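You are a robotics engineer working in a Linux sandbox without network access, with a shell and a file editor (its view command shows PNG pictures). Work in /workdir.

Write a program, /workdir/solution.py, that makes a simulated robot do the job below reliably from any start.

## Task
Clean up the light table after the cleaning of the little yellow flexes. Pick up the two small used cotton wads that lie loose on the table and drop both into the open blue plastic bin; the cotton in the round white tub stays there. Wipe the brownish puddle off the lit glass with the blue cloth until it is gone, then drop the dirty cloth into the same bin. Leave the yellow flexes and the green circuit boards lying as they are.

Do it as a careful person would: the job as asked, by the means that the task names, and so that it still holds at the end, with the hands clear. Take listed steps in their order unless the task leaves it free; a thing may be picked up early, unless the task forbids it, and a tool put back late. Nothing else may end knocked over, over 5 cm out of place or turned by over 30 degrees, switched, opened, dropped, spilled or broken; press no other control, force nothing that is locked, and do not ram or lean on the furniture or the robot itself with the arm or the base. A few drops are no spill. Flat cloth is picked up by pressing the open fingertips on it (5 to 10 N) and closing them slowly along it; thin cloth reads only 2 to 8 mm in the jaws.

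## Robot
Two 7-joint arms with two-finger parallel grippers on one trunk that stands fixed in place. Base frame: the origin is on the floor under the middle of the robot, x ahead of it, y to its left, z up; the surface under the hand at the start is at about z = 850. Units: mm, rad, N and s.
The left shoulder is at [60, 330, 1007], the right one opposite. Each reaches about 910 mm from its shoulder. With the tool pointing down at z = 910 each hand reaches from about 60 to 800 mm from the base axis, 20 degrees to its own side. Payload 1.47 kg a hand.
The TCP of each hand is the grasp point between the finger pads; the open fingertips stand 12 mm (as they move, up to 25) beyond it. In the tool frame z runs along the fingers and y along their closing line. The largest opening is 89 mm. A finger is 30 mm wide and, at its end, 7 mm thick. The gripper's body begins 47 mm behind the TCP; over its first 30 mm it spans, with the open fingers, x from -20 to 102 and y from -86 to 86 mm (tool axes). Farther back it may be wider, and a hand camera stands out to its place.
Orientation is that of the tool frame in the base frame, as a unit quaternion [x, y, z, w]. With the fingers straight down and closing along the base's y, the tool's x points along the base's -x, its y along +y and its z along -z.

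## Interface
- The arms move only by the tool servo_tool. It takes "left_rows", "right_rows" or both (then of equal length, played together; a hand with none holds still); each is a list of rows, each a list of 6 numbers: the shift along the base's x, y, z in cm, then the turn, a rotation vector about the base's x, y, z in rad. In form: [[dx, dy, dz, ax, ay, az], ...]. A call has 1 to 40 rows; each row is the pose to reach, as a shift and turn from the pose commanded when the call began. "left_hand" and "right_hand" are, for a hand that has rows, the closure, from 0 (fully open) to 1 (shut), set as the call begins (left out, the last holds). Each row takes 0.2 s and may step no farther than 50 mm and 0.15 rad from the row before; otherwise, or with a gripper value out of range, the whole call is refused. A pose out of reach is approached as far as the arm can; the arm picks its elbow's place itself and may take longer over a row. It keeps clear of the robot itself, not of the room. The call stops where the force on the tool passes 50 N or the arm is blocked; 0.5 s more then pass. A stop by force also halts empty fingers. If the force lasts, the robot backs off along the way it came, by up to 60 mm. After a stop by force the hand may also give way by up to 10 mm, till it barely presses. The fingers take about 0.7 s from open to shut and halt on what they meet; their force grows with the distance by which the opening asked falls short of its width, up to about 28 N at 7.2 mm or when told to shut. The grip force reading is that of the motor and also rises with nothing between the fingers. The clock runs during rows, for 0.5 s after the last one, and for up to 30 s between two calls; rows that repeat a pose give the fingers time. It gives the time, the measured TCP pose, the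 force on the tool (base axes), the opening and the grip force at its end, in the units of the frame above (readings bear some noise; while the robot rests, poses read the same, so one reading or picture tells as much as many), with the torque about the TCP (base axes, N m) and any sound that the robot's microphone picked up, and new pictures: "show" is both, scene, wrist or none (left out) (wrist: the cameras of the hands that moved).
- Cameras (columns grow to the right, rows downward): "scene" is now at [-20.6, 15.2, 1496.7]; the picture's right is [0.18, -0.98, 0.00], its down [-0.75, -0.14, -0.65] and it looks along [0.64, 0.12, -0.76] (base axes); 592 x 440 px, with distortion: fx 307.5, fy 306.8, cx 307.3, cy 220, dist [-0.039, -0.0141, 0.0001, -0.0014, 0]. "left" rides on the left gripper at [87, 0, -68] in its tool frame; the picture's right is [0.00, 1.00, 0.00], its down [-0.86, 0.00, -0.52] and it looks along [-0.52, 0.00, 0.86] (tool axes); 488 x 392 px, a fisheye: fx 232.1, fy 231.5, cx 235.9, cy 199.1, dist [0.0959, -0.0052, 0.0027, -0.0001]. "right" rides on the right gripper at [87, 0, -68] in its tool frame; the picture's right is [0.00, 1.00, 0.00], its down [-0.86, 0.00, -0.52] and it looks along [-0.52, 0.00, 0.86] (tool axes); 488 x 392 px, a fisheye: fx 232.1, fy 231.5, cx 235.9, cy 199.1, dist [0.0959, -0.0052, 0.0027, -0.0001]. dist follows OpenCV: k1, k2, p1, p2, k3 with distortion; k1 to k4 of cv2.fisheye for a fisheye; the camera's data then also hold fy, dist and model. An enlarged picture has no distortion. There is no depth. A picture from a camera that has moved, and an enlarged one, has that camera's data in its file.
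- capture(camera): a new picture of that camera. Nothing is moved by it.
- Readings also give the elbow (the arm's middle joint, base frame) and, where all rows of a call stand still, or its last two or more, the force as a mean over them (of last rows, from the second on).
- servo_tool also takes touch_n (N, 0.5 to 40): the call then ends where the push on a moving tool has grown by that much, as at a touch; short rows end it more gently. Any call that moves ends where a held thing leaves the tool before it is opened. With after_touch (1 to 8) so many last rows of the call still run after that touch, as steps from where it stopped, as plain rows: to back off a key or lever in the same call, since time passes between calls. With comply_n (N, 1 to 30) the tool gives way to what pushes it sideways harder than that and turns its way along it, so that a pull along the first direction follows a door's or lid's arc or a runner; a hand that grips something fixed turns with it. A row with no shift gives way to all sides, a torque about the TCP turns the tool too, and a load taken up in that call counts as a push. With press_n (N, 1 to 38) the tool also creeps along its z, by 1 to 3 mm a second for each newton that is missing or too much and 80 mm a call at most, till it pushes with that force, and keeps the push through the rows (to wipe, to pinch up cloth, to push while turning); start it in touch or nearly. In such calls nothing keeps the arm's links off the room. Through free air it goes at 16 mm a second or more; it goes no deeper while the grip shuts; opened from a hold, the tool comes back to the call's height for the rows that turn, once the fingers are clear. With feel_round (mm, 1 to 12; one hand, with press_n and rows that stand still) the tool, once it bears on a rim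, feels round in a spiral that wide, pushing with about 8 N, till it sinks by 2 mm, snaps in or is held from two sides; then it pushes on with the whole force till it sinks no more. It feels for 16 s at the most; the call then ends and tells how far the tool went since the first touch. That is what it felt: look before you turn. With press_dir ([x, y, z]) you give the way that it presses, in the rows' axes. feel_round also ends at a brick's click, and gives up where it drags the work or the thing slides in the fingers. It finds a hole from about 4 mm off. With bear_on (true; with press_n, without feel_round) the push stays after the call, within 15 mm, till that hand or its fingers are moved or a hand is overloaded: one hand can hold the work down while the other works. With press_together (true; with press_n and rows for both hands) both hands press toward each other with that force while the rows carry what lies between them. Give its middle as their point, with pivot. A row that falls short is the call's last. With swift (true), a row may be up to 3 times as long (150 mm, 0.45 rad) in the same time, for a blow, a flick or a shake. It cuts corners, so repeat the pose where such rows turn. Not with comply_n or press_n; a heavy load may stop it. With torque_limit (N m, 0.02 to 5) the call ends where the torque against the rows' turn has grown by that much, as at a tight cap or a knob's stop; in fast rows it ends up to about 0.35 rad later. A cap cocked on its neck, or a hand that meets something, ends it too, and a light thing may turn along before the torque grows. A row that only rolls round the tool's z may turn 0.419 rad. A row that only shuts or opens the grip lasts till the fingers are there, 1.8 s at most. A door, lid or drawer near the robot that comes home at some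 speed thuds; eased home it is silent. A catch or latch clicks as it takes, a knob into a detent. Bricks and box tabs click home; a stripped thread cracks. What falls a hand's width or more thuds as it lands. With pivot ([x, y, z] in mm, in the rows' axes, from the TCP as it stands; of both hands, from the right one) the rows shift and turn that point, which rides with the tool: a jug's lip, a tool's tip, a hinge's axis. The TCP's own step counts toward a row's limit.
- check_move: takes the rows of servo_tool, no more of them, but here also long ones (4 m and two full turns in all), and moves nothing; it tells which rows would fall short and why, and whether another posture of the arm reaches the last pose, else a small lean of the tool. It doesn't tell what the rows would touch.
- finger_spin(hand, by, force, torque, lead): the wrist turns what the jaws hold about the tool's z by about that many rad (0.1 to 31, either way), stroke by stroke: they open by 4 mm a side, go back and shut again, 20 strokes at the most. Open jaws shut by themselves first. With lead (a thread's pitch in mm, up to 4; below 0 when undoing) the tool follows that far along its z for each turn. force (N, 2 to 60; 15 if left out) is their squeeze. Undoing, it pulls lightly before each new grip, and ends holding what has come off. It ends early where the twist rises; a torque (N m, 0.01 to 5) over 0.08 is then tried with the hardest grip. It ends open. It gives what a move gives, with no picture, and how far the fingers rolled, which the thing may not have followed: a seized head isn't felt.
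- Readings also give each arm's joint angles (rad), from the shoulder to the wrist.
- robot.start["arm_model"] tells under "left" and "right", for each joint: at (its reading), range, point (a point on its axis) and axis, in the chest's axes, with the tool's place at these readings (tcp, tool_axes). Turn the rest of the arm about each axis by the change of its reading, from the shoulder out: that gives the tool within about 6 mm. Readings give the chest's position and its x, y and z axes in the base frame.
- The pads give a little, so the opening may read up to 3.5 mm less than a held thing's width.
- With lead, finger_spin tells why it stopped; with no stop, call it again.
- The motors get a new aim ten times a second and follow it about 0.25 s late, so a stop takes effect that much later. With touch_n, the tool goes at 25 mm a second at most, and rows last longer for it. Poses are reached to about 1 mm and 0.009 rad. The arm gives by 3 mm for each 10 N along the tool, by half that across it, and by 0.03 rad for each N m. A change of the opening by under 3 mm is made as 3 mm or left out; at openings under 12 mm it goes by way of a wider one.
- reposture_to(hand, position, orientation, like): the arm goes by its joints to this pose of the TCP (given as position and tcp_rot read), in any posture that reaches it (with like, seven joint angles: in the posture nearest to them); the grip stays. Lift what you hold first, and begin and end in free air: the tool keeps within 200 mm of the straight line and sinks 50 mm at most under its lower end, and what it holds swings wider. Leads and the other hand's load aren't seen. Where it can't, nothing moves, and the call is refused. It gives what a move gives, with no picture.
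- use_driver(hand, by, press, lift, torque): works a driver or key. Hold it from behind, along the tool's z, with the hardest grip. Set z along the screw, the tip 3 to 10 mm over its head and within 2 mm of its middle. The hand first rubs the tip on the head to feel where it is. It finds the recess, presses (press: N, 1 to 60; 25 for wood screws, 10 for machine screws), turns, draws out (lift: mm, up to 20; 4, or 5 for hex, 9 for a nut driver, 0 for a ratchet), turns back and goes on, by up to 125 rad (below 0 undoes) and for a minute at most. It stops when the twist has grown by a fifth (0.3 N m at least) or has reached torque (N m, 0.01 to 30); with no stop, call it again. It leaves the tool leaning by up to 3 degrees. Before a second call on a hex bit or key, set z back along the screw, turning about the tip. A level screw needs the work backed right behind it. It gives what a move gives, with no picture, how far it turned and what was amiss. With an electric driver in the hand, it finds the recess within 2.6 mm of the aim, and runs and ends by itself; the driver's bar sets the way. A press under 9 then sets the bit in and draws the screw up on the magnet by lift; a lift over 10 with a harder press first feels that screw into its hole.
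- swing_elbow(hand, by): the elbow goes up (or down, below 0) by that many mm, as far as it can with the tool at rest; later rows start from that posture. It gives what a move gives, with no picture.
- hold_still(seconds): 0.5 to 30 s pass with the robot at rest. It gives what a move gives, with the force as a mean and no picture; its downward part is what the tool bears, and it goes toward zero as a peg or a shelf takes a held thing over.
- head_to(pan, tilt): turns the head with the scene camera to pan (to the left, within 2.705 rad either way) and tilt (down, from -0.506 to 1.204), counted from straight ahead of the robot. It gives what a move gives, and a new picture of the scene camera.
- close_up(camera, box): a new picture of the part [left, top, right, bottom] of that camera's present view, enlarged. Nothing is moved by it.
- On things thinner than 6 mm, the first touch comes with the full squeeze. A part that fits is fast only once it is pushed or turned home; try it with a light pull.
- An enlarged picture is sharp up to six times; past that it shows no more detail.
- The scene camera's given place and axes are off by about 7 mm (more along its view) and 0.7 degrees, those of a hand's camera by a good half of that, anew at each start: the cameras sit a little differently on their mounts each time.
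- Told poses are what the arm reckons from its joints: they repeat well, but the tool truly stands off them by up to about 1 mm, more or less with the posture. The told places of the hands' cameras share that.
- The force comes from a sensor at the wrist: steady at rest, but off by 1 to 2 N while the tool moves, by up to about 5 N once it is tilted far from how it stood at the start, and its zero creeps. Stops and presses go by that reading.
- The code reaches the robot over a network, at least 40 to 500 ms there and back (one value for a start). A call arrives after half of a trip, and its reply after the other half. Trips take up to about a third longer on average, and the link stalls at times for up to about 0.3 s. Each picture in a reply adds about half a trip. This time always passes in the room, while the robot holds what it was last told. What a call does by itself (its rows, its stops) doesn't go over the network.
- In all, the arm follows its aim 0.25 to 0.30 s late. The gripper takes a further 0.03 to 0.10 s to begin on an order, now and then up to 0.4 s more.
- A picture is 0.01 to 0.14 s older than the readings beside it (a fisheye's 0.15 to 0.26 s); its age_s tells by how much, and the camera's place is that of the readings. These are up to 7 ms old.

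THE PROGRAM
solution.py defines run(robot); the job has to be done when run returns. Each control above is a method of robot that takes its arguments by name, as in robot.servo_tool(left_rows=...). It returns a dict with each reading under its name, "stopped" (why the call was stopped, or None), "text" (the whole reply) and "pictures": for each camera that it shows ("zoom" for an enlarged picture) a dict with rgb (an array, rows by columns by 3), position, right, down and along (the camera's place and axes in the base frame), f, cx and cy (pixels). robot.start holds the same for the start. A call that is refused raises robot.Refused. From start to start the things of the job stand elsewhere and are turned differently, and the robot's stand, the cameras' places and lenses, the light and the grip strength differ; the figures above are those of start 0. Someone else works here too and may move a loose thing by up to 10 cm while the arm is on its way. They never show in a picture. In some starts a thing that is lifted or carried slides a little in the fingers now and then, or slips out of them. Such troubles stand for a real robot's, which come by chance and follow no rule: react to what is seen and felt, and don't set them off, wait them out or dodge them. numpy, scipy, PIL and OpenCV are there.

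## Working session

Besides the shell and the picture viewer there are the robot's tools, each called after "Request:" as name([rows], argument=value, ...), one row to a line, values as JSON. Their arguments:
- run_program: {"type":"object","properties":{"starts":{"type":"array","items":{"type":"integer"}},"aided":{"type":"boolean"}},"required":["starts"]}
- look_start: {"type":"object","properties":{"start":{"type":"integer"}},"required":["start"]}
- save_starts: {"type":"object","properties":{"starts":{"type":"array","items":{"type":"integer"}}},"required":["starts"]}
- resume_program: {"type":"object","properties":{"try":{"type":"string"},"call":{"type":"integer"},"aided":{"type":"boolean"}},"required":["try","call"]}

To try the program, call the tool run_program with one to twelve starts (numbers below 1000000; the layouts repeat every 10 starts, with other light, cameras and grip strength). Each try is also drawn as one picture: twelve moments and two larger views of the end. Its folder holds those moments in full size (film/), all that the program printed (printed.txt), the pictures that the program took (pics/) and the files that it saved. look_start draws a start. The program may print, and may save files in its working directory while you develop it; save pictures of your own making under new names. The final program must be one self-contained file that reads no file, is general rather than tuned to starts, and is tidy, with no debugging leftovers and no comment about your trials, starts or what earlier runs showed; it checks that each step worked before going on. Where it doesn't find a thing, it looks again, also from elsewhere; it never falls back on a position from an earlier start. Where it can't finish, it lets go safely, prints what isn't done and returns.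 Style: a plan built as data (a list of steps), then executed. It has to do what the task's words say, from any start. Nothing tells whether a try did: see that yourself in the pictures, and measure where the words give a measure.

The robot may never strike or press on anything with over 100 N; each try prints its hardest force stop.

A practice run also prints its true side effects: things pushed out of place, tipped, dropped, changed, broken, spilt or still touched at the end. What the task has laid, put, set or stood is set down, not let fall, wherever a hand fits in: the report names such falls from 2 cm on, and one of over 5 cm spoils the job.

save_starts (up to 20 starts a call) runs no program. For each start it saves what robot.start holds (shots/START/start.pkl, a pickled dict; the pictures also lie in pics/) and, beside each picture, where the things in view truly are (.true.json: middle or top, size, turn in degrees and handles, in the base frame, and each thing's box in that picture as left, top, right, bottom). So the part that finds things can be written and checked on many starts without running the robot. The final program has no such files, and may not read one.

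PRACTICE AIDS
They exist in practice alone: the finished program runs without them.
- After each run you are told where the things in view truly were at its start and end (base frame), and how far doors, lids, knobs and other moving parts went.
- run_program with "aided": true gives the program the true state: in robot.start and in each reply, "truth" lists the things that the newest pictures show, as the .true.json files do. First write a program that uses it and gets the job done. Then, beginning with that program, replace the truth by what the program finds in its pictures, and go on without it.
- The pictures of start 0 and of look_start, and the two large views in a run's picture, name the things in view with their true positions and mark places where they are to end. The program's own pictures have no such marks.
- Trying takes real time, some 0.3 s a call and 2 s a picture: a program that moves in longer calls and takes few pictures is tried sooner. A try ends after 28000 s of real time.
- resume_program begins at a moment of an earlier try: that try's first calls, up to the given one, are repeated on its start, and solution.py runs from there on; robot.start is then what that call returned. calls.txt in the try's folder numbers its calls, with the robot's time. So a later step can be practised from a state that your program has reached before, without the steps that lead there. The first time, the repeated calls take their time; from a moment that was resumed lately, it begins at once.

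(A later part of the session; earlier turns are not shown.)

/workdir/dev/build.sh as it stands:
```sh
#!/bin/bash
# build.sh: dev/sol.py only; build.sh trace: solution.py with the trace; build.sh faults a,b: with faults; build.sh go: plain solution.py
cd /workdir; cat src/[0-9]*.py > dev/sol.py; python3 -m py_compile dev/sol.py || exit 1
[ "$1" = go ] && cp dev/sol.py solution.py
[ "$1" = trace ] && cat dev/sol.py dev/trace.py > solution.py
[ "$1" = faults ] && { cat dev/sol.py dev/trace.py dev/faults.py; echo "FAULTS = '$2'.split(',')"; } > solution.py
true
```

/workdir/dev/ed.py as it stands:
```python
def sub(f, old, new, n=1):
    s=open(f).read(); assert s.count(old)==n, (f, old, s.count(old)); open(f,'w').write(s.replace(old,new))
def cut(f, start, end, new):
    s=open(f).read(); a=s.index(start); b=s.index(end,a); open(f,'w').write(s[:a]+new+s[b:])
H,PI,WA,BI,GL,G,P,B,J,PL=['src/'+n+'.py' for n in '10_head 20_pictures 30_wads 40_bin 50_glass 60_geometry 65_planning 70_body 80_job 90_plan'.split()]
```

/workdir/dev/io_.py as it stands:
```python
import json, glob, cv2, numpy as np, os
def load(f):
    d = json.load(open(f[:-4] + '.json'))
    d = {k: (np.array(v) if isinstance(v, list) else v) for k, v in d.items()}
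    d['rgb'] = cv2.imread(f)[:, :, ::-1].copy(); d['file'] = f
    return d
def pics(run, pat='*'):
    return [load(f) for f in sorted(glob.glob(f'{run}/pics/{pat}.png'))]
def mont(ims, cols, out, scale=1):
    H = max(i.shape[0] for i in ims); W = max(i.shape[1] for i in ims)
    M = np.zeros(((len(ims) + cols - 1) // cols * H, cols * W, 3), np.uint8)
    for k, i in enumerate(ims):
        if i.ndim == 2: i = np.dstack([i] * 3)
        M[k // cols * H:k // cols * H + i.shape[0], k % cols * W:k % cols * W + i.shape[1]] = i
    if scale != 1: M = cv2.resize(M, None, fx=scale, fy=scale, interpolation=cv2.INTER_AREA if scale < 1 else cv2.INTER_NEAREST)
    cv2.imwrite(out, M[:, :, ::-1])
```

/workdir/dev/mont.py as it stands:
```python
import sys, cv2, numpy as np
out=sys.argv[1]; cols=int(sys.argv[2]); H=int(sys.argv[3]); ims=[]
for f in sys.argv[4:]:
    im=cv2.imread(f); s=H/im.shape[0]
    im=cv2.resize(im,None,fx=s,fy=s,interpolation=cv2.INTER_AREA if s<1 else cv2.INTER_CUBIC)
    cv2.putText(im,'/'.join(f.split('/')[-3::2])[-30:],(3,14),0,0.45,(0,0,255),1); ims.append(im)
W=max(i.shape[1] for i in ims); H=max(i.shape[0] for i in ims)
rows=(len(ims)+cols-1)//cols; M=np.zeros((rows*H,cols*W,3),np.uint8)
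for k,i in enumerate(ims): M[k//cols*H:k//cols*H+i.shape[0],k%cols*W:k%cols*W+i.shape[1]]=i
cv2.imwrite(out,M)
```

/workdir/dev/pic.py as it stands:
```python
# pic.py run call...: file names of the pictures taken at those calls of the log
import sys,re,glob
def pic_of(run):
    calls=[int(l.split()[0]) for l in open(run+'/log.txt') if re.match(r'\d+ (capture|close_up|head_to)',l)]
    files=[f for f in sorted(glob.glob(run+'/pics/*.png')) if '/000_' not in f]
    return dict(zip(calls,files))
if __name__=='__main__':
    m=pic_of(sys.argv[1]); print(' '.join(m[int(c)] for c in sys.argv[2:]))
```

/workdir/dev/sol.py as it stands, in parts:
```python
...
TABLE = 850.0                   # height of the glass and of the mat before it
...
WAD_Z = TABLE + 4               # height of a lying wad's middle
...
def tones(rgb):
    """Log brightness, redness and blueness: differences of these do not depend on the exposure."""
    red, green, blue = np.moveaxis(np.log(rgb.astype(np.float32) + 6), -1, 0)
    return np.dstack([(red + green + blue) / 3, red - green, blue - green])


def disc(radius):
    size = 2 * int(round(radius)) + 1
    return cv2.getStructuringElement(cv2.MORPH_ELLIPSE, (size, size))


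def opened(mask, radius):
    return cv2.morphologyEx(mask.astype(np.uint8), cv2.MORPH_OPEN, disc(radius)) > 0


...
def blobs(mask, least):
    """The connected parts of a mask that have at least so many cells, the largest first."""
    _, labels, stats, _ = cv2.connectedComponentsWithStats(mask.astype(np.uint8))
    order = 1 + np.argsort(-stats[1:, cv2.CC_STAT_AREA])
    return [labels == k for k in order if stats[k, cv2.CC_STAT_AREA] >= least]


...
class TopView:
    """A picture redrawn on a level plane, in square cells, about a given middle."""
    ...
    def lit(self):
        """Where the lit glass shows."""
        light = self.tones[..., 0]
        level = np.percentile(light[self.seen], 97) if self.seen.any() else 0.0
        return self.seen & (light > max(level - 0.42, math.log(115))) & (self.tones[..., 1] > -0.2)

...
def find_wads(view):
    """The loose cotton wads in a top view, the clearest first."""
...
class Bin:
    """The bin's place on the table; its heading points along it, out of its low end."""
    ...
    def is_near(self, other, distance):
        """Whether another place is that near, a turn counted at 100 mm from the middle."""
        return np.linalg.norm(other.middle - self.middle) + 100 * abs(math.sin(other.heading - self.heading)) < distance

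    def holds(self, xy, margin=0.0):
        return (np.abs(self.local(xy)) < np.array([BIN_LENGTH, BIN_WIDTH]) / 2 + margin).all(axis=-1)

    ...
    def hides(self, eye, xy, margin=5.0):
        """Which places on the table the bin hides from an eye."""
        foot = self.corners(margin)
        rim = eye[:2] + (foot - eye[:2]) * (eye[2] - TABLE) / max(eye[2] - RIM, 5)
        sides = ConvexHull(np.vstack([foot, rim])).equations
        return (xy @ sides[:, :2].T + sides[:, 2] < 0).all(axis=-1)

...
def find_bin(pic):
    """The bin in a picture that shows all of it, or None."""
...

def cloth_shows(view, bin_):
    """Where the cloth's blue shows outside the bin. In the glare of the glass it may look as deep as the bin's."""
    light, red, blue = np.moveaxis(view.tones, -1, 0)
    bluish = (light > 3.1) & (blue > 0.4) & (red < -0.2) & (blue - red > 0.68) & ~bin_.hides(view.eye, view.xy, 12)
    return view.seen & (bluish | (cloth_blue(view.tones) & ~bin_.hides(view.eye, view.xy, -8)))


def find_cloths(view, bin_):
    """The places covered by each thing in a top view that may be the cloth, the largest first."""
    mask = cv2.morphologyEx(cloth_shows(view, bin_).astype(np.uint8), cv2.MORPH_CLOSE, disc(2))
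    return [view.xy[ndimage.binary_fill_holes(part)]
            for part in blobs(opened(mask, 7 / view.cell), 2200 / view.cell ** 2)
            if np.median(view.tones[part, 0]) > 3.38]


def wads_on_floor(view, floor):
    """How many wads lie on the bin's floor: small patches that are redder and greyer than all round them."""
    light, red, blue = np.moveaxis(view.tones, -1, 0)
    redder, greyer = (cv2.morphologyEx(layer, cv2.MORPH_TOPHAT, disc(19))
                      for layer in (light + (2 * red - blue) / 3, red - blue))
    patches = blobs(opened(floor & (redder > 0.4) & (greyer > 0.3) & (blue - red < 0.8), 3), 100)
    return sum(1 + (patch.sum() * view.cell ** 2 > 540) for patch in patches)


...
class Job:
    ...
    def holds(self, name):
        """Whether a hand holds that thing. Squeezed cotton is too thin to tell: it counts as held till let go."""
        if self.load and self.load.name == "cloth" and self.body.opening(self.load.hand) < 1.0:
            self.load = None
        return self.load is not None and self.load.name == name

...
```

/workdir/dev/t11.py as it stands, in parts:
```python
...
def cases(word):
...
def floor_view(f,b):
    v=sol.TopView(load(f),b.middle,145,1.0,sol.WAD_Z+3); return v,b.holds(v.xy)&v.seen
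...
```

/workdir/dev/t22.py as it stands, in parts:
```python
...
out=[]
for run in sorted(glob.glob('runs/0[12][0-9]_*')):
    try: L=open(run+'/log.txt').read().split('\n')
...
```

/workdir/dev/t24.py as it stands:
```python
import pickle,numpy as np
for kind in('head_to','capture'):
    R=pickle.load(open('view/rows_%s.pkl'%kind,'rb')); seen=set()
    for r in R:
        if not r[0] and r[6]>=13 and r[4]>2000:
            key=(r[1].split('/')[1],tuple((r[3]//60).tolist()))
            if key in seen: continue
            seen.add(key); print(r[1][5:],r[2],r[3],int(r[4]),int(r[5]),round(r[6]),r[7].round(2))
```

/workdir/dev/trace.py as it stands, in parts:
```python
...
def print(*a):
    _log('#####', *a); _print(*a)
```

View /workdir/view/a.png

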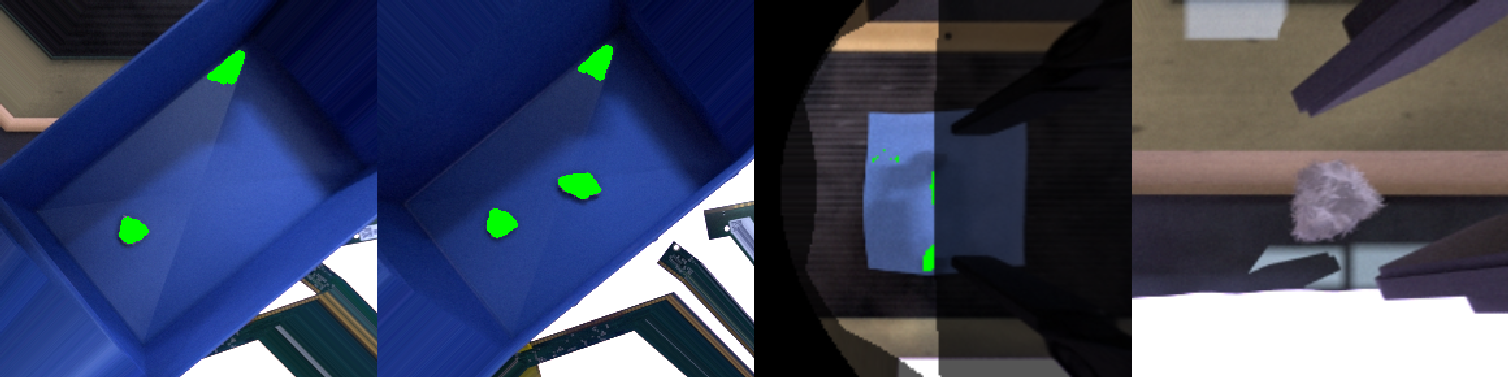

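```bash
cd /workdir && cat > dev/t27.py <<'E'
import sys,pickle; sys.path.insert(0,'dev')
from io_ import *
from sol import *
np.set_printoptions(suppress=True,precision=2,linewidth=200)
D=pickle.load(open('view/clothpics.pkl','rb'))
rows=[]
def body(p):
    t=tones(p['rgb']); return np.median(t[365:385,190:290].reshape(-1,3),axis=0)
for d in D:
    if d['kind']!='capture' or d['held']: continue
    c=np.array(d['cloth']); b=Bin(*d['bin'])
    if c[2]>853 or b.holds(c[:2]): continue
    p=load(d['file']); v=TopView(p,c[:2],50,2.0,TABLE+2); m=v.seen&~b.hides(v.eye,v.xy,15)
    if m.mean()<0.3: continue
    rows.append((d['file'],p['position'][2],np.median(v.tones[m],axis=0),body(p),np.median(tones(p['rgb']).reshape(-1,3),axis=0),np.log(p['rgb'].reshape(-1,3).mean(0))))
for f in sorted(glob.glob('shots/*/pics/*right.png')):
    p=load(f); T=json.load(open(f[:-4]+'.true.json')); T=T if isinstance(T,list) else T['things']
    for t in T:
        if 'cloth' in t['name']:
            c=np.array(t.get('centre',t.get('middle'))); v=TopView(p,c[:2],50,2.0,TABLE+2)
            if v.seen.mean()>0.3: rows.append((f,p['position'][2],np.median(v.tones[v.seen],axis=0),body(p),np.median(tones(p['rgb']).reshape(-1,3),axis=0),np.log(p['rgb'].reshape(-1,3).mean(0))))
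pickle.dump(rows,open('view/cast.pkl','wb'))
C=np.array([r[2] for r in rows]);B=np.array([r[3] for r in rows]);Z=np.array([r[1] for r in rows])
print(len(rows))
for name,m in(('high',Z>1050),('near',Z<1050)):
    print(name,m.sum()); q=[0,2,10,50,90,98,100]
    print('cloth\n',np.percentile(C[m],q,axis=0).T,'\nbody\n',np.percentile(B[m],q,axis=0).T,'\ndiff\n',np.percentile((C-B)[m],q,axis=0).T)
    print(C[m].std(0),(C-B)[m].std(0))
E
ls shots/0 shots/0/pics; python3 dev/t27.py
```

```text
shots/0:
pics
start.pkl

shots/0/pics:
000_left.json
000_left.png
000_left.true.json
000_right.json
000_right.png
000_right.true.json
000_scene.json
000_scene.png
000_scene.true.json
242
high 204
cloth
 [[ 3.83  3.94  4.13  4.36  4.56  4.65  4.7 ]
 [-0.53 -0.51 -0.49 -0.43 -0.36 -0.29 -0.25]
 [ 0.43  0.44  0.48  0.52  0.55  0.56  0.56]] 
body
 [[ 2.9   3.29  4.19  4.56  4.92  5.05  5.17]
 [-0.23 -0.2  -0.17 -0.12 -0.08 -0.03  0.08]
 [ 0.14  0.15  0.2   0.26  0.34  0.36  0.37]] 
diff
 [[-0.71 -0.6  -0.49 -0.25  0.05  1.12  1.4 ]
 [-0.37 -0.35 -0.34 -0.31 -0.26 -0.24 -0.2 ]
 [ 0.1   0.13  0.15  0.26  0.32  0.33  0.37]]
[0.17 0.05 0.03] [0.32 0.03 0.06]
near 38
cloth
 [[ 3.97  4.03  4.16  4.4   4.57  4.66  4.71]
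 [-0.52 -0.49 -0.47 -0.42 -0.38 -0.33 -0.23]
 [ 0.42  0.47  0.49  0.51  0.53  0.55  0.55]] 
body
 [[ 3.27  3.28  3.8   4.73  4.93  5.37  5.49]
 [-0.39 -0.34 -0.2  -0.11 -0.06  0.02  0.08]
 [ 0.09  0.1   0.15  0.23  0.31  0.54  0.62]] 
diff
 [[-0.92 -0.82 -0.62 -0.28  0.6   0.83  0.9 ]
 [-0.43 -0.42 -0.37 -0.31 -0.23 -0.12 -0.07]
 [-0.09 -0.01  0.2   0.28  0.37  0.38  0.4 ]]
[0.17 0.05 0.02] [0.46 0.07 0.09]
```

```bash
cd /workdir && cat > dev/e34.py <<'E'
import sys; sys.path.insert(0,'dev')
from ed import *
cut(BI,"def cloth_shows","def find_cloths",'''def cloth_shows(view, bin_):
    """Where blue shows beside the bin: in the glare of the glass the cloth may look as deep a blue as the bin."""
    light, red, blue = np.moveaxis(view.tones, -1, 0)
    bright = (light > 3.6) & (blue > 0.3) & (red < -0.13) & (blue - red > 0.52) & ~view.lit()
    shaded = (light > 3.1) & (blue > 0.4) & (red < -0.2) & (blue - red > 0.68)
    return (bright | shaded) & view.seen & ~bin_.hides(view.eye, view.xy, 12)


''')
E
python3 dev/e34.py && dev/build.sh && sed -i 's/runs\/0\[12\]\[0-9\]_/runs\/0[123][0-9]_/' dev/t22.py && python3 dev/t22.py && (python3 dev/t23.py head_to 2 > view/o1.txt &  python3 dev/t23.py capture 1 > view/o2.txt; wait); cat view/o1.txt view/o2.txt; python3 dev/t24.py | head -50
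cat > dev/t28.py <<'E'
import sys; sys.path.insert(0,'dev')
from t11 import *
from sol import *
rows=[]
for run,call,f,b,n,said in cases('wads_on_floor'):
    v,fl=floor_view(f,b)
    light, red, blue = np.moveaxis(v.tones, -1, 0)
    redder, greyer = (cv2.morphologyEx(layer, cv2.MORPH_TOPHAT, disc(19)) for layer in (light + (2 * red - blue) / 3, red - blue))
    m=opened(fl & (redder > 0.4) & (greyer > 0.3) & (blue - red < 0.8), 3)
    for p in blobs(m,100): rows.append((float(np.median(greyer[p])),float(np.median(redder[p])),float(np.median((blue-red)[p])),float(np.median(red[p])),float(np.median(light[p])),int(p.sum()),f))
rows.sort()
for r in rows[:14]: print(np.round(r[:5],2),r[5:])
print(len(rows)); print(np.percentile([r[:6] for r in rows[2:]],[0,2,50,98,100],axis=0).round(2))
E
python3 dev/t28.py
```

```text
1972 380
True 140
area len thick light red blue depth
 [[ 6972.     135.11    28.36     4.02    -0.48     0.48     0.82]
 [ 7015.12   135.24    28.36     4.06    -0.48     0.48     0.82]
 [ 8394.4    147.05    30.76     4.22    -0.46     0.5      0.91]
 [25050.     166.      80.       4.39    -0.42     0.52     0.95]
 [26146.8    170.      82.       4.53    -0.4      0.58     1.  ]
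 [26666.88   172.15    82.35     4.57    -0.32     0.59     1.04]
 [27136.     178.      84.       4.61    -0.32     0.6      1.05]]
False 124
area len thick light red blue depth
 [[2236.     76.95    9.99    3.4    -0.62    0.31    0.53]
 [2310.72   91.67    9.99    3.45   -0.59    0.39    0.67]
 [2442.4   100.72   10.      3.57   -0.52    0.42    0.69]
 [3830.    142.     16.      3.77   -0.24    0.51    0.79]
 [7012.    246.22   29.05    3.88   -0.18    0.57    0.98]
 [8385.76  278.     31.98    3.98   -0.17    0.59    1.  ]
 [8468.    280.     36.      4.04   -0.17    0.6     1.05]]
True 163
area len thick light red blue depth
 [[ 3033.      78.56    21.       3.39    -0.52     0.44     0.7 ]
 [ 4641.39    90.73    22.18     3.51    -0.5      0.45     0.72]
 [ 5988.6    138.07    23.45     3.58    -0.49     0.5      0.82]
 [ 9013.5    156.      31.5      3.91    -0.45     0.56     1.01]
 [23963.85   160.83    78.       4.44    -0.3      0.59     1.07]
 [24593.85   163.5     79.5      4.56    -0.27     0.6      1.09]
 [25155.     197.85    81.       4.66    -0.26     0.61     1.11]]
False 49
area len thick light red blue depth
 [[2214.     61.1     9.      3.38   -0.68    0.35    0.58]
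 [2218.32   64.36   10.44    3.41   -0.45    0.35    0.6 ]
 [2384.55   83.7    10.74    3.48   -0.35    0.4     0.61]
 [2787.75  111.     13.5     3.73   -0.24    0.45    0.68]
 [4236.3   197.2    20.44    3.97   -0.2     0.51    0.87]
 [4937.94  263.32   21.06    4.07   -0.17    0.57    0.97]
 [9130.5   455.06   22.5     4.43   -0.17    0.93    1.61]]
012_start3/pics/003_scene.png 1 [636. 759.] 2504 125 20 [ 3.61 -0.24  0.5 ]
012_start7/pics/003_scene.png 1 [658. 723.] 3924 103 20 [ 3.46 -0.24  0.54]
012_start7/pics/079_scene.png 1 [635. 388.] 3972 112 14 [ 3.86 -0.48  0.44]
016_start0/pics/079_scene.png 1 [606. 367.] 2524 99 14 [ 3.95 -0.47  0.4 ]
018_start22/pics/014_scene.png 1 [654. 451.] 6296 234 20 [ 3.97 -0.51  0.4 ]
018_start22/pics/014_scene.png 2 [650. 746.] 4104 110 29 [ 3.52 -0.23  0.49]
018_start23/pics/011_scene.png 1 [635. 434.] 4604 131 17 [ 4.04 -0.49  0.42]
018_start23/pics/011_scene.png 2 [649. 750.] 3432 103 28 [ 3.6  -0.23  0.53]
018_start30/pics/006_scene.png 1 [641. 697.] 2508 92 16 [ 3.61 -0.21  0.54]
023_start21/pics/090_scene.png 1 [672. 749.] 2392 100 18 [ 3.83 -0.2   0.47]
023_start22/pics/011_scene.png 1 [651. 747.] 3852 97 34 [ 3.52 -0.22  0.51]
023_start22/pics/011_scene.png 2 [617. 421.] 3436 94 17 [ 3.92 -0.57  0.4 ]
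023_start22/pics/092_scene.png 2 [610. 419.] 2868 103 17 [ 4.02 -0.47  0.4 ]
023_start23/pics/009_scene.png 1 [632. 750.] 4212 146 28 [ 3.59 -0.22  0.52]
023_start23/pics/009_scene.png 2 [340. 380.] 2916 111 15 [ 3.67 -0.22  0.31]
023_start23/pics/009_scene.png 3 [435. 476.] 2752 91 18 [ 3.41 -0.25  0.43]
023_start23/pics/090_scene.png 1 [429. 497.] 3848 125 15 [ 3.61 -0.24  0.35]
025_start43/pics/009_scene.png 1 [815. 332.] 5364 234 14 [ 3.82 -0.24  0.56]
025_start43/pics/213_scene.png 2 [632. 746.] 4056 104 22 [ 3.62 -0.21  0.5 ]
025_start45/pics/178_scene.png 0 [457. 317.] 2344 76 19 [ 3.94 -0.41  0.53]
026_start43/pics/009_scene.png 1 [815. 336.] 5596 244 14 [ 3.82 -0.24  0.55]
026_start43/pics/062_scene.png 2 [610. 743.] 4080 133 24 [ 3.57 -0.21  0.52]
026_start43/pics/326_scene.png 1 [598. 749.] 2896 104 26 [ 3.53 -0.22  0.54]
027_start50/pics/015_scene.png 1 [619. 367.] 4032 108 18 [ 3.82 -0.52  0.44]
027_start51/pics/009_scene.png 1 [810. 309.] 8308 277 18 [ 3.82 -0.18  0.51]
027_start51/pics/154_scene.png 1 [810. 275.] 6220 214 18 [ 3.81 -0.17  0.52]
027_start53/pics/008_scene.png 1 [811. 290.] 6992 246 16 [ 3.76 -0.18  0.51]
027_start56/pics/007_scene.png 1 [633. 752.] 3548 128 30 [ 3.59 -0.23  0.51]
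028_start50/pics/015_scene.png 1 [607. 386.] 5236 145 19 [ 3.81 -0.53  0.44]
028_start53/pics/014_scene.png 1 [811. 290.] 7012 246 16 [ 3.77 -0.18  0.52]
018_start21/pics/112_left.png 0 [559. 809.] 2227 61 21 [ 3.67 -0.25  0.4 ]
018_start21/pics/115_left.png 0 [610. 804.] 3177 116 18 [ 3.55 -0.25  0.46]
018_start21/pics/200_right.png 0 [ 558. -176.] 2823 104 16 [ 3.79 -0.21  0.43]
018_start23/pics/086_left.png 0 [526. -76.] 3568 156 14 [ 3.71 -0.19  0.51]
023_start27/pics/132_left.png 0 [686. 669.] 2214 94 13 [ 4.   -0.23  0.35]
023_start27/pics/138_right.png 1 [ 538. -228.] 2421 106 14 [ 3.8  -0.17  0.43]
025_start40/pics/113_left.png 0 [ 287. -141.] 2526 64 21 [ 4.43 -0.44  0.5 ]
025_start40/pics/140_left.png 0 [578. 753.] 2772 88 20 [ 3.84 -0.21  0.4 ]
025_start45/pics/169_left.png 0 [463. 315.] 3222 101 21 [ 4.03 -0.33  0.49]
026_start43/pics/143_left.png 0 [684. 710.] 2709 102 15 [ 3.92 -0.25  0.35]
[ 0.37  0.5   0.61 -0.2   3.8 ] (398, 'runs/027_start55/pics/090_zoom.png')
[ 0.38  0.51  0.62 -0.2   3.78] (429, 'runs/028_start55/pics/063_zoom.png')
[ 0.46  0.61  0.74 -0.24  3.48] (387, 'runs/027_start55/pics/133_zoom.png')
[ 0.49  0.66  0.73 -0.23  3.51] (408, 'runs/028_start55/pics/104_zoom.png')
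[ 0.61  0.95  0.48 -0.17  4.74] (454, 'runs/027_start51/pics/068_zoom.png')
[ 0.68  0.91  0.51 -0.2   4.63] (420, 'runs/023_start27/pics/148_zoom.png')
[ 0.69  0.93  0.49 -0.17  4.29] (363, 'runs/023_start28/pics/094_zoom.png')
[ 0.71  0.77  0.44 -0.15  4.4 ] (340, 'runs/026_start42/pics/143_zoom.png')
[ 0.71  1.08  0.39 -0.11  4.87] (479, 'runs/025_start42/pics/132_zoom.png')
[ 0.72  1.05  0.45 -0.17  4.79] (417, 'runs/025_start41/pics/176_zoom.png')
[ 0.73  1.02  0.41 -0.17  4.64] (336, 'runs/025_start40/pics/156_zoom.png')
[ 0.73  1.12  0.4  -0.12  4.87] (494, 'runs/026_start42/pics/143_zoom.png')
[ 0.73  0.94  0.51 -0.16  4.15] (247, 'runs/026_start47/pics/122_zoom.png')
[ 0.74  1.15  0.5  -0.18  4.63] (440, 'runs/024_start101/pics/088_zoom.png')
127
[[ 4.6000e-01  6.1000e-01  1.7000e-01 -2.4000e-01  3.4800e+00  2.4700e+02]
 [ 6.4000e-01  8.1000e-01  1.8000e-01 -2.0000e-01  3.9100e+00  2.6884e+02]
 [ 8.9000e-01  1.1700e+00  4.3000e-01 -1.6000e-01  4.6900e+00  3.6300e+02]
 [ 1.0400e+00  1.5400e+00  5.4000e-01  5.0000e-02  5.1400e+00  6.3396e+02]
 [ 1.0900e+00  1.6300e+00  7.4000e-01  5.0000e-02  5.1800e+00  7.1800e+02]]
```

```bash
cd /workdir && cat > dev/e35.py <<'E'
import sys; sys.path.insert(0,'dev')
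from ed import *
cut(BI,"def cloth_shows","def find_cloths",'''def cloth_shows(view, bin_):
    """Where blue shows beside the bin: a deep one, even in dark folds, or a paler one over a broad stretch."""
    light, red, blue = np.moveaxis(view.tones, -1, 0)
    deep = (light > 3.1) & (blue > 0.4) & (red < -0.2) & (blue - red > 0.68)
    pale = (light > 3.7) & (blue > 0.3) & (red < -0.13) & (blue - red > 0.52) & ~view.lit()
    return (deep | opened(pale, 22 / view.cell)) & view.seen & ~bin_.hides(view.eye, view.xy, 12)


''')
sub(BI,"    return sum(1 + (patch.sum() * view.cell ** 2 > 540) for patch in patches)","""    return sum(1 + (patch.sum() * view.cell ** 2 > 540) for patch in patches
               if np.median((blue - red)[patch]) < 1.1 * np.median(greyer[patch]))""")
E
python3 dev/e35.py && dev/build.sh && (python3 dev/t23.py head_to 2 > view/o1.txt &  python3 dev/t23.py capture 1 > view/o2.txt; wait); cat view/o1.txt view/o2.txt; python3 dev/t24.py | head -50; python3 dev/t11.py;  python3 dev/t26.py >/dev/null
```

```text
True 140
area len thick light red blue depth
 [[ 6408.     131.94    28.36     4.01    -0.48     0.48     0.82]
 [ 6462.24   132.13    28.36     4.05    -0.48     0.48     0.82]
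 [ 7778.8    143.8     30.76     4.22    -0.46     0.5      0.91]
 [24796.     166.      80.       4.39    -0.42     0.52     0.95]
 [25849.6    170.      82.       4.53    -0.4      0.58     1.  ]
 [26341.52   172.56    82.34     4.57    -0.33     0.59     1.04]
 [26772.     176.78    84.       4.61    -0.33     0.61     1.05]]
False 47
area len thick light red blue depth
 [[2200.     74.32   14.      3.41   -0.44    0.51    0.68]
 [2222.08   75.87   14.      3.41   -0.42    0.51    0.68]
 [2312.8    89.2    14.      3.46   -0.25    0.51    0.68]
 [4388.    152.     16.      3.77   -0.24    0.55    0.79]
 [5640.8   234.08   30.      3.86   -0.17    0.56    0.81]
 [5852.32  234.08   32.      3.89   -0.17    0.57    0.95]
 [5856.    234.08   32.      3.94   -0.17    0.57    0.98]]
True 163
area len thick light red blue depth
 [[ 2830.5     69.34    17.09     3.39    -0.52     0.44     0.7 ]
 [ 3884.94    81.66    19.5      3.5     -0.51     0.45     0.72]
 [ 4825.35   134.06    22.18     3.56    -0.49     0.5      0.82]
 [ 8619.75   154.5     31.47     3.91    -0.45     0.56     1.01]
 [23868.45   160.5     78.       4.44    -0.31     0.59     1.08]
 [24393.6    163.36    79.5      4.56    -0.27     0.6      1.1 ]
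 [25049.25   195.74    81.       4.66    -0.26     0.61     1.11]]
False 10
area len thick light red blue depth
 [[2441.25   79.89   10.5     3.41   -0.44    0.44    0.72]
 [2449.35   82.89   10.5     3.42   -0.43    0.44    0.72]
 [2481.75   94.88   10.5     3.47   -0.4     0.44    0.72]
 [2802.38  100.29   19.93    3.93   -0.34    0.49    0.84]
 [3086.32  140.49   20.71    4.09   -0.28    0.51    0.91]
 [3113.86  146.98   20.94    4.36   -0.27    0.52    0.94]
 [3120.75  148.6    21.      4.43   -0.27    0.52    0.95]]
012_start7/pics/003_scene.png 1 [645. 728.] 2772 92 20 [ 3.42 -0.25  0.56]
018_start22/pics/014_scene.png 1 [635. 754.] 2460 92 22 [ 3.45 -0.26  0.54]
023_start22/pics/011_scene.png 1 [636. 753.] 2416 90 32 [ 3.46 -0.26  0.56]
023_start23/pics/009_scene.png 1 [641. 756.] 2224 88 28 [ 3.58 -0.25  0.56]
025_start43/pics/009_scene.png 1 [816. 339.] 4944 218 14 [ 3.82 -0.24  0.56]
025_start45/pics/178_scene.png 0 [456. 318.] 2272 74 19 [ 3.94 -0.42  0.53]
026_start43/pics/009_scene.png 1 [816. 340.] 4920 218 14 [ 3.81 -0.24  0.55]
026_start43/pics/232_scene.png 1 [615. 751.] 2248 78 28 [ 3.54 -0.23  0.55]
027_start53/pics/008_scene.png 1 [814. 350.] 3112 108 16 [ 3.77 -0.17  0.51]
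027_start53/pics/182_scene.png 0 [814. 366.] 2200 76 16 [ 3.81 -0.17  0.51]
027_start56/pics/070_scene.png 1 [639. 756.] 2540 106 30 [ 3.55 -0.25  0.52]
028_start53/pics/014_scene.png 1 [814. 330.] 4388 150 16 [ 3.77 -0.17  0.52]
025_start40/pics/113_left.png 0 [ 288. -142.] 2441 79 21 [ 4.43 -0.44  0.5 ]
025_start45/pics/169_left.png 0 [462. 317.] 3028 99 20 [ 4.03 -0.34  0.49]
runs/018_start21 120 runs/018_start21/pics/149_zoom.png truth 2 said 1 now 1
runs/018_start21 172 runs/018_start21/pics/207_zoom.png truth 2 said 1 now 1
runs/024_start101 41 runs/024_start101/pics/052_zoom.png truth None said 1 now 1
runs/024_start101 68 runs/024_start101/pics/088_zoom.png truth None said 2 now 2
runs/024_start103 43 runs/024_start103/pics/054_zoom.png truth None said 1 now 1
runs/024_start103 80 runs/024_start103/pics/100_zoom.png truth None said 2 now 2
runs/024_start105 37 runs/024_start105/pics/048_zoom.png truth None said 1 now 1
runs/024_start105 71 runs/024_start105/pics/092_zoom.png truth None said 2 now 2
runs/024_start106 45 runs/024_start106/pics/058_zoom.png truth None said 1 now 1
runs/024_start106 72 runs/024_start106/pics/093_zoom.png truth None said 2 now 2
runs/024_start110 44 runs/024_start110/pics/055_zoom.png truth None said 1 now 1
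runs/024_start110 69 runs/024_start110/pics/088_zoom.png truth None said 2 now 2
runs/024_start118 38 runs/024_start118/pics/049_zoom.png truth None said 1 now 1
runs/024_start118 63 runs/024_start118/pics/082_zoom.png truth None said 2 now 2
14 of 96
```

View /workdir/view/a.png

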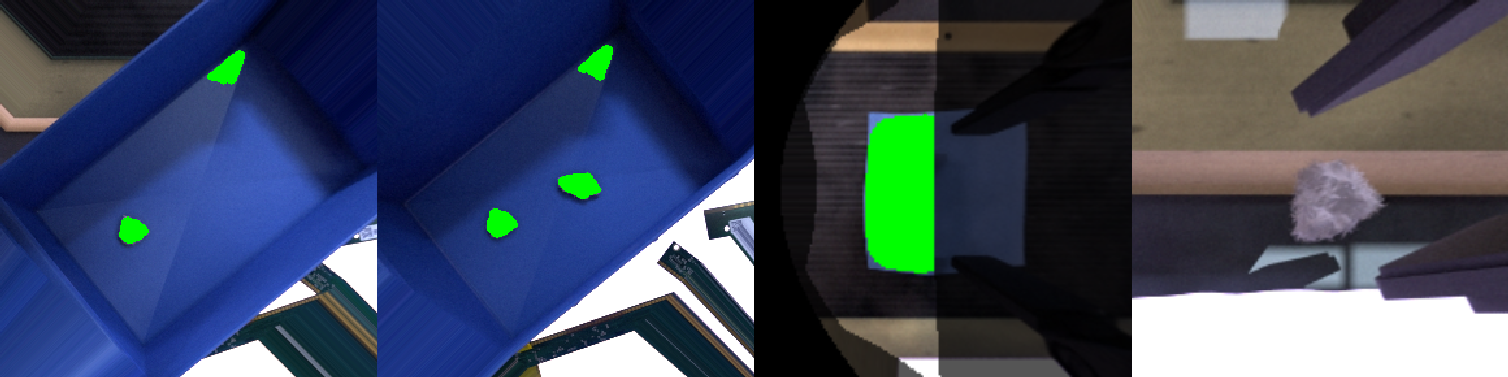

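```bash
cd /workdir && python3 dev/mont.py view/a.png 2 450 runs/018_start21/pics/149_zoom.png runs/018_start21/pics/207_zoom.png; grep -n "TRUTH.*wad\|on_floor\|#####" runs/018_start21/log.txt | cut -c1-140
```

```text
2:      TRUTH used cotton wad [530.0, -111.0, 853.0] 
4:      TRUTH cotton wad [608.0, 210.0, 854.0] 
14:##### Done: the bin is found.
35:      TRUTH used cotton wad [528.0, -108.0, 876.0] 
37:      TRUTH used cotton wad [528.0, -109.0, 1007.0] 
40:      TRUTH used cotton wad [429.0, 103.0, 1008.0] 
42:      TRUTH used cotton wad [288.0, -450.0, 1168.0] 
44:##### Setback: reposture_to was refused: it found no way there; nothing moved.
47:      TRUTH used cotton wad [356.0, 260.0, 1009.0] 
51:      TRUTH used cotton wad [355.0, 260.0, 914.0] 
54:      TRUTH used cotton wad [358.0, 267.0, 916.0] 
56:      TRUTH used cotton wad [355.0, 275.0, 917.0] 
58:      TRUTH used cotton wad [355.0, 276.0, 1013.0] 
60:      TRUTH used cotton wad [378.0, 221.0, 1149.0] 
64:   > wads_on_floor 0 (0.0s)
65:##### Setback: the wad is not to be seen in the bin.
67:      TRUTH used cotton wad [301.0, -441.0, 1172.0] 
86:      TRUTH cotton wad [606.0, 210.0, 876.0] 
88:      TRUTH cotton wad [606.0, 210.0, 1007.0] 
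91:      TRUTH cotton wad [359.0, 259.0, 1009.0] 
95:      TRUTH cotton wad [359.0, 258.0, 914.0] 
98:      TRUTH cotton wad [357.0, 258.0, 858.0] 
105:   > wads_on_floor 1 (0.0s)
106:##### Done: the first cotton wad is in the bin.
163:      TRUTH used cotton wad [477.0, -157.0, 853.0] 
188:      TRUTH used cotton wad [476.0, -157.0, 876.0] 
190:      TRUTH used cotton wad [475.0, -157.0, 1007.0] 
193:      TRUTH used cotton wad [354.0, 258.0, 1009.0] 
197:      TRUTH used cotton wad [353.0, 257.0, 914.0] 
200:      TRUTH used cotton wad [358.0, 258.0, 866.0] 
207:   > wads_on_floor 1 (0.0s)
208:##### Setback: the wad is not to be seen in the bin.
290:   > wads_on_floor 1 (0.0s)
291:##### Done: the second cotton wad is in the bin.
370:##### Done: the puddle is wiped off the glass.
388:   > cloth_on_floor True (0.0s)
389:##### Done: the cloth is in the bin.
391:##### Done: the hands are clear.
```

View /workdir/view/a.png

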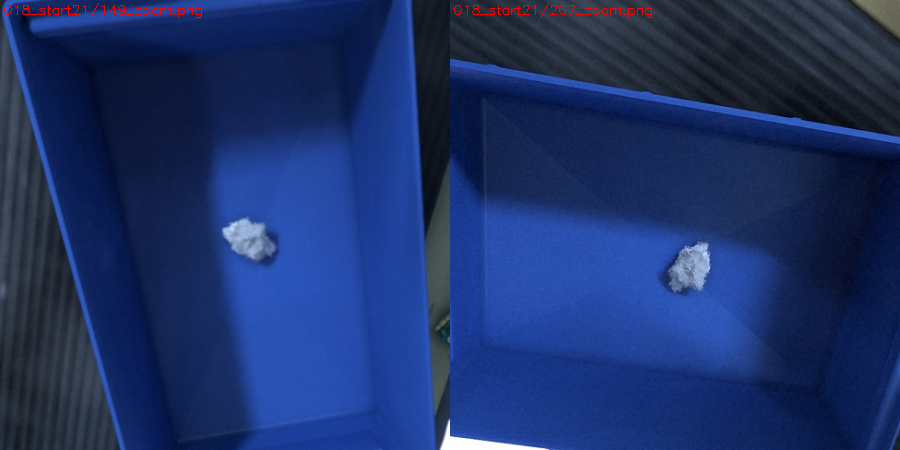

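```bash
cd /workdir && cat > dev/t29.py <<'E'
# every detector on logged pictures with a further colour cast
import sys,re,glob,math,json,pickle; sys.path.insert(0,'dev')
from io_ import *
from pic import pic_of
from sol import *
CASTS={'none':(1,1,1),'red':(1.09,1,0.93),'blue':(0.92,1,1.08),'green':(0.93,1,0.93),'magenta':(1.08,1,1.08),'dark':(0.7,0.7,0.7),'bright':(1.3,1.3,1.3)}
def cast(p,g): return dict(p,rgb=np.where(p['rgb']>=250,p['rgb'],np.clip(p['rgb']*np.array(g),0,255)).astype(np.uint8))
def items(word):
    for run in sorted(glob.glob('runs/02[3-9]_*')+glob.glob('runs/03*_*')):
        try: L=open(run+'/log.txt').read().split('\n')
        except Exception: continue
        m=pic_of(run); call=None; cam=None
        for k,l in enumerate(L):
            g=re.match(r"(\d+) (close_up|capture|head_to)(?: \{'camera': '(\w+))?",l)
            if g: call=int(g[1]); cam=(g[2],g[3])
            if '> '+word in l and call in m: yield run,m[call],cam,l,L[k:k+6]
if __name__=='__main__':
  what=sys.argv[1]; fails={c:[] for c in CASTS}; n=0
  if what=='wad':
    for run,f,cam,l,nxt in items('find_wads'):
        g=re.search(r'Wad\(\[ *([-\d.]+) +([-\d.]+) *\]',l)
        if not g or cam[0]!='close_up' or cam[1]=='scene': continue
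        p=load(f)
        if p['position'][2]<1050: continue
        xy=np.array([float(g[1]),float(g[2])]); n+=1; base=None
        for c,gain in CASTS.items():
            w=[w for w in find_wads(TopView(cast(p,gain),xy,75,0.5,WAD_Z)) if np.linalg.norm(w.middle-xy)<15]
            if c=='none' and w: base=w[0].middle
            if not w or (base is not None and np.linalg.norm(w[0].middle-base)>2.5): fails[c].append(f[5:]+('' if not w else '~'))
  if what=='bin':
    for run,f,cam,l,nxt in list(items('find_bin'))[::7]:
        p=load(f); n+=1; base=None
        for c,gain in CASTS.items():
            b=find_bin(cast(p,gain))
            if c=='none': base=b
            if b is None or (base is not None and not (b.is_near(base,8) and math.cos(b.heading-base.heading)>0)): fails[c].append(f[5:]+('' if b is None else '~%d'%np.linalg.norm(b.middle-base.middle)))
  print(what,n)
  for c in CASTS: print(c,len(fails[c]),fails[c][:7])
E
(python3 dev/t29.py wad > view/o1.txt & python3 dev/t29.py bin > view/o2.txt; wait); cat view/o1.txt view/o2.txt; cat dev/t18.py | head -40
```

```text
wad 177
none 0 []
red 4 ['027_start55/pics/020_zoom.png', '027_start55/pics/036_zoom.png', '028_start55/pics/020_zoom.png', '028_start55/pics/036_zoom.png']
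blue 75 ['023_start21/pics/019_zoom.png', '023_start21/pics/023_zoom.png', '023_start21/pics/056_zoom.png', '023_start21/pics/059_zoom.png', '023_start25/pics/020_zoom.png', '023_start25/pics/023_zoom.png', '023_start25/pics/062_zoom.png']
green 54 ['023_start21/pics/019_zoom.png', '023_start21/pics/023_zoom.png', '023_start21/pics/056_zoom.png', '023_start21/pics/059_zoom.png', '023_start25/pics/020_zoom.png', '023_start25/pics/023_zoom.png', '023_start25/pics/062_zoom.png']
magenta 0 []
dark 45 ['023_start21/pics/056_zoom.png', '023_start21/pics/059_zoom.png', '023_start22/pics/058_zoom.png', '023_start22/pics/060_zoom.png', '023_start23/pics/059_zoom.png', '023_start27/pics/058_zoom.png', '023_start27/pics/060_zoom.png']
bright 0 []
bin 81
none 3 ['023_start21/pics/165_left.png', '023_start21/pics/193_left.png', '023_start21/pics/221_left.png']
red 4 ['023_start21/pics/165_left.png', '023_start21/pics/193_left.png', '023_start21/pics/221_left.png', '027_start56/pics/166_scene.png~7']
blue 5 ['023_start21/pics/165_left.png', '023_start21/pics/193_left.png', '023_start21/pics/221_left.png', '025_start42/pics/285_scene.png', '025_start42/pics/398_scene.png']
green 33 ['023_start21/pics/009_scene.png', '023_start21/pics/096_scene.png', '023_start21/pics/165_left.png', '023_start21/pics/179_scene.png', '023_start21/pics/193_left.png', '023_start21/pics/207_scene.png', '023_start21/pics/221_left.png']
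magenta 5 ['023_start23/pics/090_scene.png', '026_start43/pics/009_scene.png', '026_start43/pics/094_scene.png', '027_start53/pics/008_scene.png', '027_start53/pics/074_right.png~19']
dark 3 ['023_start21/pics/165_left.png', '023_start21/pics/193_left.png', '023_start21/pics/221_left.png']
bright 1 ['025_start42/pics/285_scene.png']
import sys; sys.path.insert(0,'dev')
from t17 import *
for run,call,f,mid in cases():
    v=TopView(load(f),mid,200,1.5); off=np.linalg.norm(v.xy-mid,axis=-1)
    m=find_specks(v)&(off<110)
    r=[(int(p.sum()*2.25),v.xy[p].mean(axis=0).round().tolist()) for p in blobs(m,2)]
    if r: print(run,call,mid.round(),r)
```

```bash
cd /workdir && cat > dev/t30.py <<'E'
import sys; sys.path.insert(0,'dev')
from t29 import *
np.set_printoptions(suppress=True,precision=2,linewidth=200)
rows=[]
for run in sorted(glob.glob('runs/0*_*')):
    try: L=open(run+'/log.txt').read().split('\n')
    except Exception: continue
    m=pic_of(run); call=None; cam=None
    for l in L:
        g=re.match(r"(\d+) (close_up|capture|head_to)(?: \{'camera': '(\w+))?",l)
        if g: call=int(g[1]); cam=(g[2],g[3])
        g=re.search(r'> find_wads.*?Wad\(\[ *([-\d.]+) +([-\d.]+) *\] c=([\d.]+)',l)
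        if g and call in m and cam[0]=='close_up':
            p=load(m[call]); xy=np.array([float(g[1]),float(g[2])]); v=TopView(p,xy,6,0.5,WAD_Z)
            kind='scene' if cam[1]=='scene' else 'top' if p['position'][2]>1050 else 'near'
            rows.append((kind,'used' if xy[0]<570 else 'other',v.tones[3:-3,3:-3].reshape(-1,3).mean(0),float(g[3]),m[call]))
pickle.dump(rows,open('view/wadtones.pkl','wb'))
for kind in('scene','top','near'):
    for w in('used','other'):
        A=np.array([[*r[2],r[3]] for r in rows if r[:2]==(kind,w)]); print(kind,w,len(A), len({r[4].split('_')[1] for r in rows if r[:2]==(kind,w)})); print(np.percentile(A,[0,2,10,50,90,98,100],axis=0).T)
E
python3 dev/t30.py; cat dev/t7z.py
```

```text
scene used 127 121
[[ 3.77  3.77  3.8   4.44  4.84  4.94  5.08]
 [-0.17 -0.17 -0.16 -0.1  -0.08 -0.03 -0.02]
 [ 0.02  0.02  0.03  0.2   0.25  0.28  0.3 ]
 [ 1.1   1.1   1.1   1.5   4.9   5.05  5.4 ]]
scene other 5 5
[[ 4.51  4.51  4.51  4.52  4.58  4.58  4.59]
 [-0.2  -0.2  -0.2  -0.17 -0.16 -0.15 -0.15]
 [ 0.22  0.22  0.22  0.22  0.26  0.26  0.26]
 [ 2.3   2.44  3.02  4.4   4.52  4.58  4.6 ]]
top used 133 119
[[ 3.97  4.    4.1   4.28  4.46  4.8   5.37]
 [-0.18 -0.16 -0.15 -0.11 -0.03  0.08  0.09]
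 [ 0.1   0.13  0.18  0.21  0.24  0.26  0.27]
 [ 1.1   1.16  1.4   1.6   1.7   2.5   2.6 ]]
top other 147 146
[[ 3.86  3.97  4.07  4.27  4.44  4.5   4.65]
 [-0.18 -0.18 -0.18 -0.13 -0.09  0.06  0.07]
 [ 0.21  0.22  0.24  0.27  0.32  0.34  0.34]
 [ 2.5   4.09  4.9   6.    7.6   8.    8.1 ]]
near used 59 56
[[ 3.92  3.96  3.99  4.22  4.59  4.82  5.22]
 [-0.15 -0.15 -0.14 -0.1  -0.05 -0.03  0.1 ]
 [ 0.11  0.17  0.19  0.22  0.24  0.26  0.26]
 [ 1.    1.    1.1   1.1   1.82  2.82  2.9 ]]
near other 61 61
[[ 4.    4.02  4.09  4.23  4.36  4.49  4.51]
 [-0.19 -0.18 -0.18 -0.12 -0.09 -0.08 -0.07]
 [ 0.23  0.23  0.25  0.27  0.29  0.3   0.3 ]
 [ 1.8   2.14  5.4   5.8   6.1   7.06  7.1 ]]
# all wad detections in the pictures of some runs, labelled by the truth in the logs
import sys; sys.path.insert(0,'/workdir/dev')
from io_ import *; from pic import *; import sol, math, re, pickle
from sol import *
from multiprocessing import Pool
def views(p):
    if p.get('model')=='fisheye':
        c=p['position'][:2]+p['along'][:2]*150
        yield TopView(p,c,260,1.0,WAD_Z)
    elif 'zoom' in p['file']:
        t=(WAD_Z-p['position'][2])/p['along'][2]
        if t<0: return
        c=(p['position']+t*p['along'])[:2]; half=t*p['rgb'].shape[1]/2/p['f']
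        if p['position'][2]>1400: yield TopView(p,c,(220,270),1.0,WAD_Z)
        elif half<120: yield TopView(p,c,75,0.5,WAD_Z)
def job(a):
    f,places,b=a; p=load(f); out=[]
    for v in views(p):
        for w in find_wads(v):
            if b.holds(w.middle,5) or w.middle[0]<200: continue
            d=min(np.linalg.norm(w.middle-q) for q in places)
            crop=TopView(p,w.middle,40,0.8,WAD_Z).rgb
            out.append((d<(32 if p['position'][2]>1400 else 14),f,w,crop,'head' if p['position'][2]>1400 else 'zoom' if 'zoom' in f else 'fish'))
    return out
if __name__=='__main__':
    jobs=[]
    for run in sys.argv[1:]:
        places=[np.array(eval(m)[:2]) for m in re.findall(r'TRUTH (?:used )?cotton wad (\[.*?\])',open(run+'/log.txt').read()) if eval(m)[2]<862]
        m=re.search(r'TRUTH parts bin (\[.*?\]) (\S+)',open(run+'/log.txt').read()); b=Bin(*eval(m[1])[:2],math.radians(float(m[2])-90))
        jobs+=[(f,places,b) for f in pic_of(run).values() if 'zoom' in f and json.load(open(f[:-4]+'.json'))['position'][2]<1150]
    R=sum(Pool(2).map(job,jobs),[])
    pickle.dump(R,open('/workdir/view/wads.pkl','wb'))
    for ok in (True,False):
        for kind in ('head','fish','zoom'):
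            W=[r[2] for r in R if r[0]==ok and r[4]==kind]
            if W: print(ok,kind,len(W),*(f"{n} {np.percentile([getattr(w,n) for w in W],[0,10,50,90,100]).round(2)}" for n in ('contrast','width','length','fill')))
    ims=[];seen=[]
    for ok,f,w,crop,kind in sorted(R,key=lambda r:(r[0],-r[2].contrast)):
        key=(ok,f.split('/')[-3],kind,*np.round(w.middle/25))
        if key in seen or ok: continue
        seen.append(key); c=cv2.resize(crop,None,fx=1.3,fy=1.3)
        cv2.putText(c,f"{kind} {w.contrast:.1f} {w.width:.0f}x{w.length:.0f}",(1,10),0,0.38,(255,0,0),1); cv2.putText(c,f"{f.split('start')[1].split('/')[0]} {w.middle.round().astype(int)}",(1,125),0,0.38,(255,0,0),1); ims.append(c)
    print(len(ims)); ims and mont(ims[:66],11,'/workdir/view/a.png')
```

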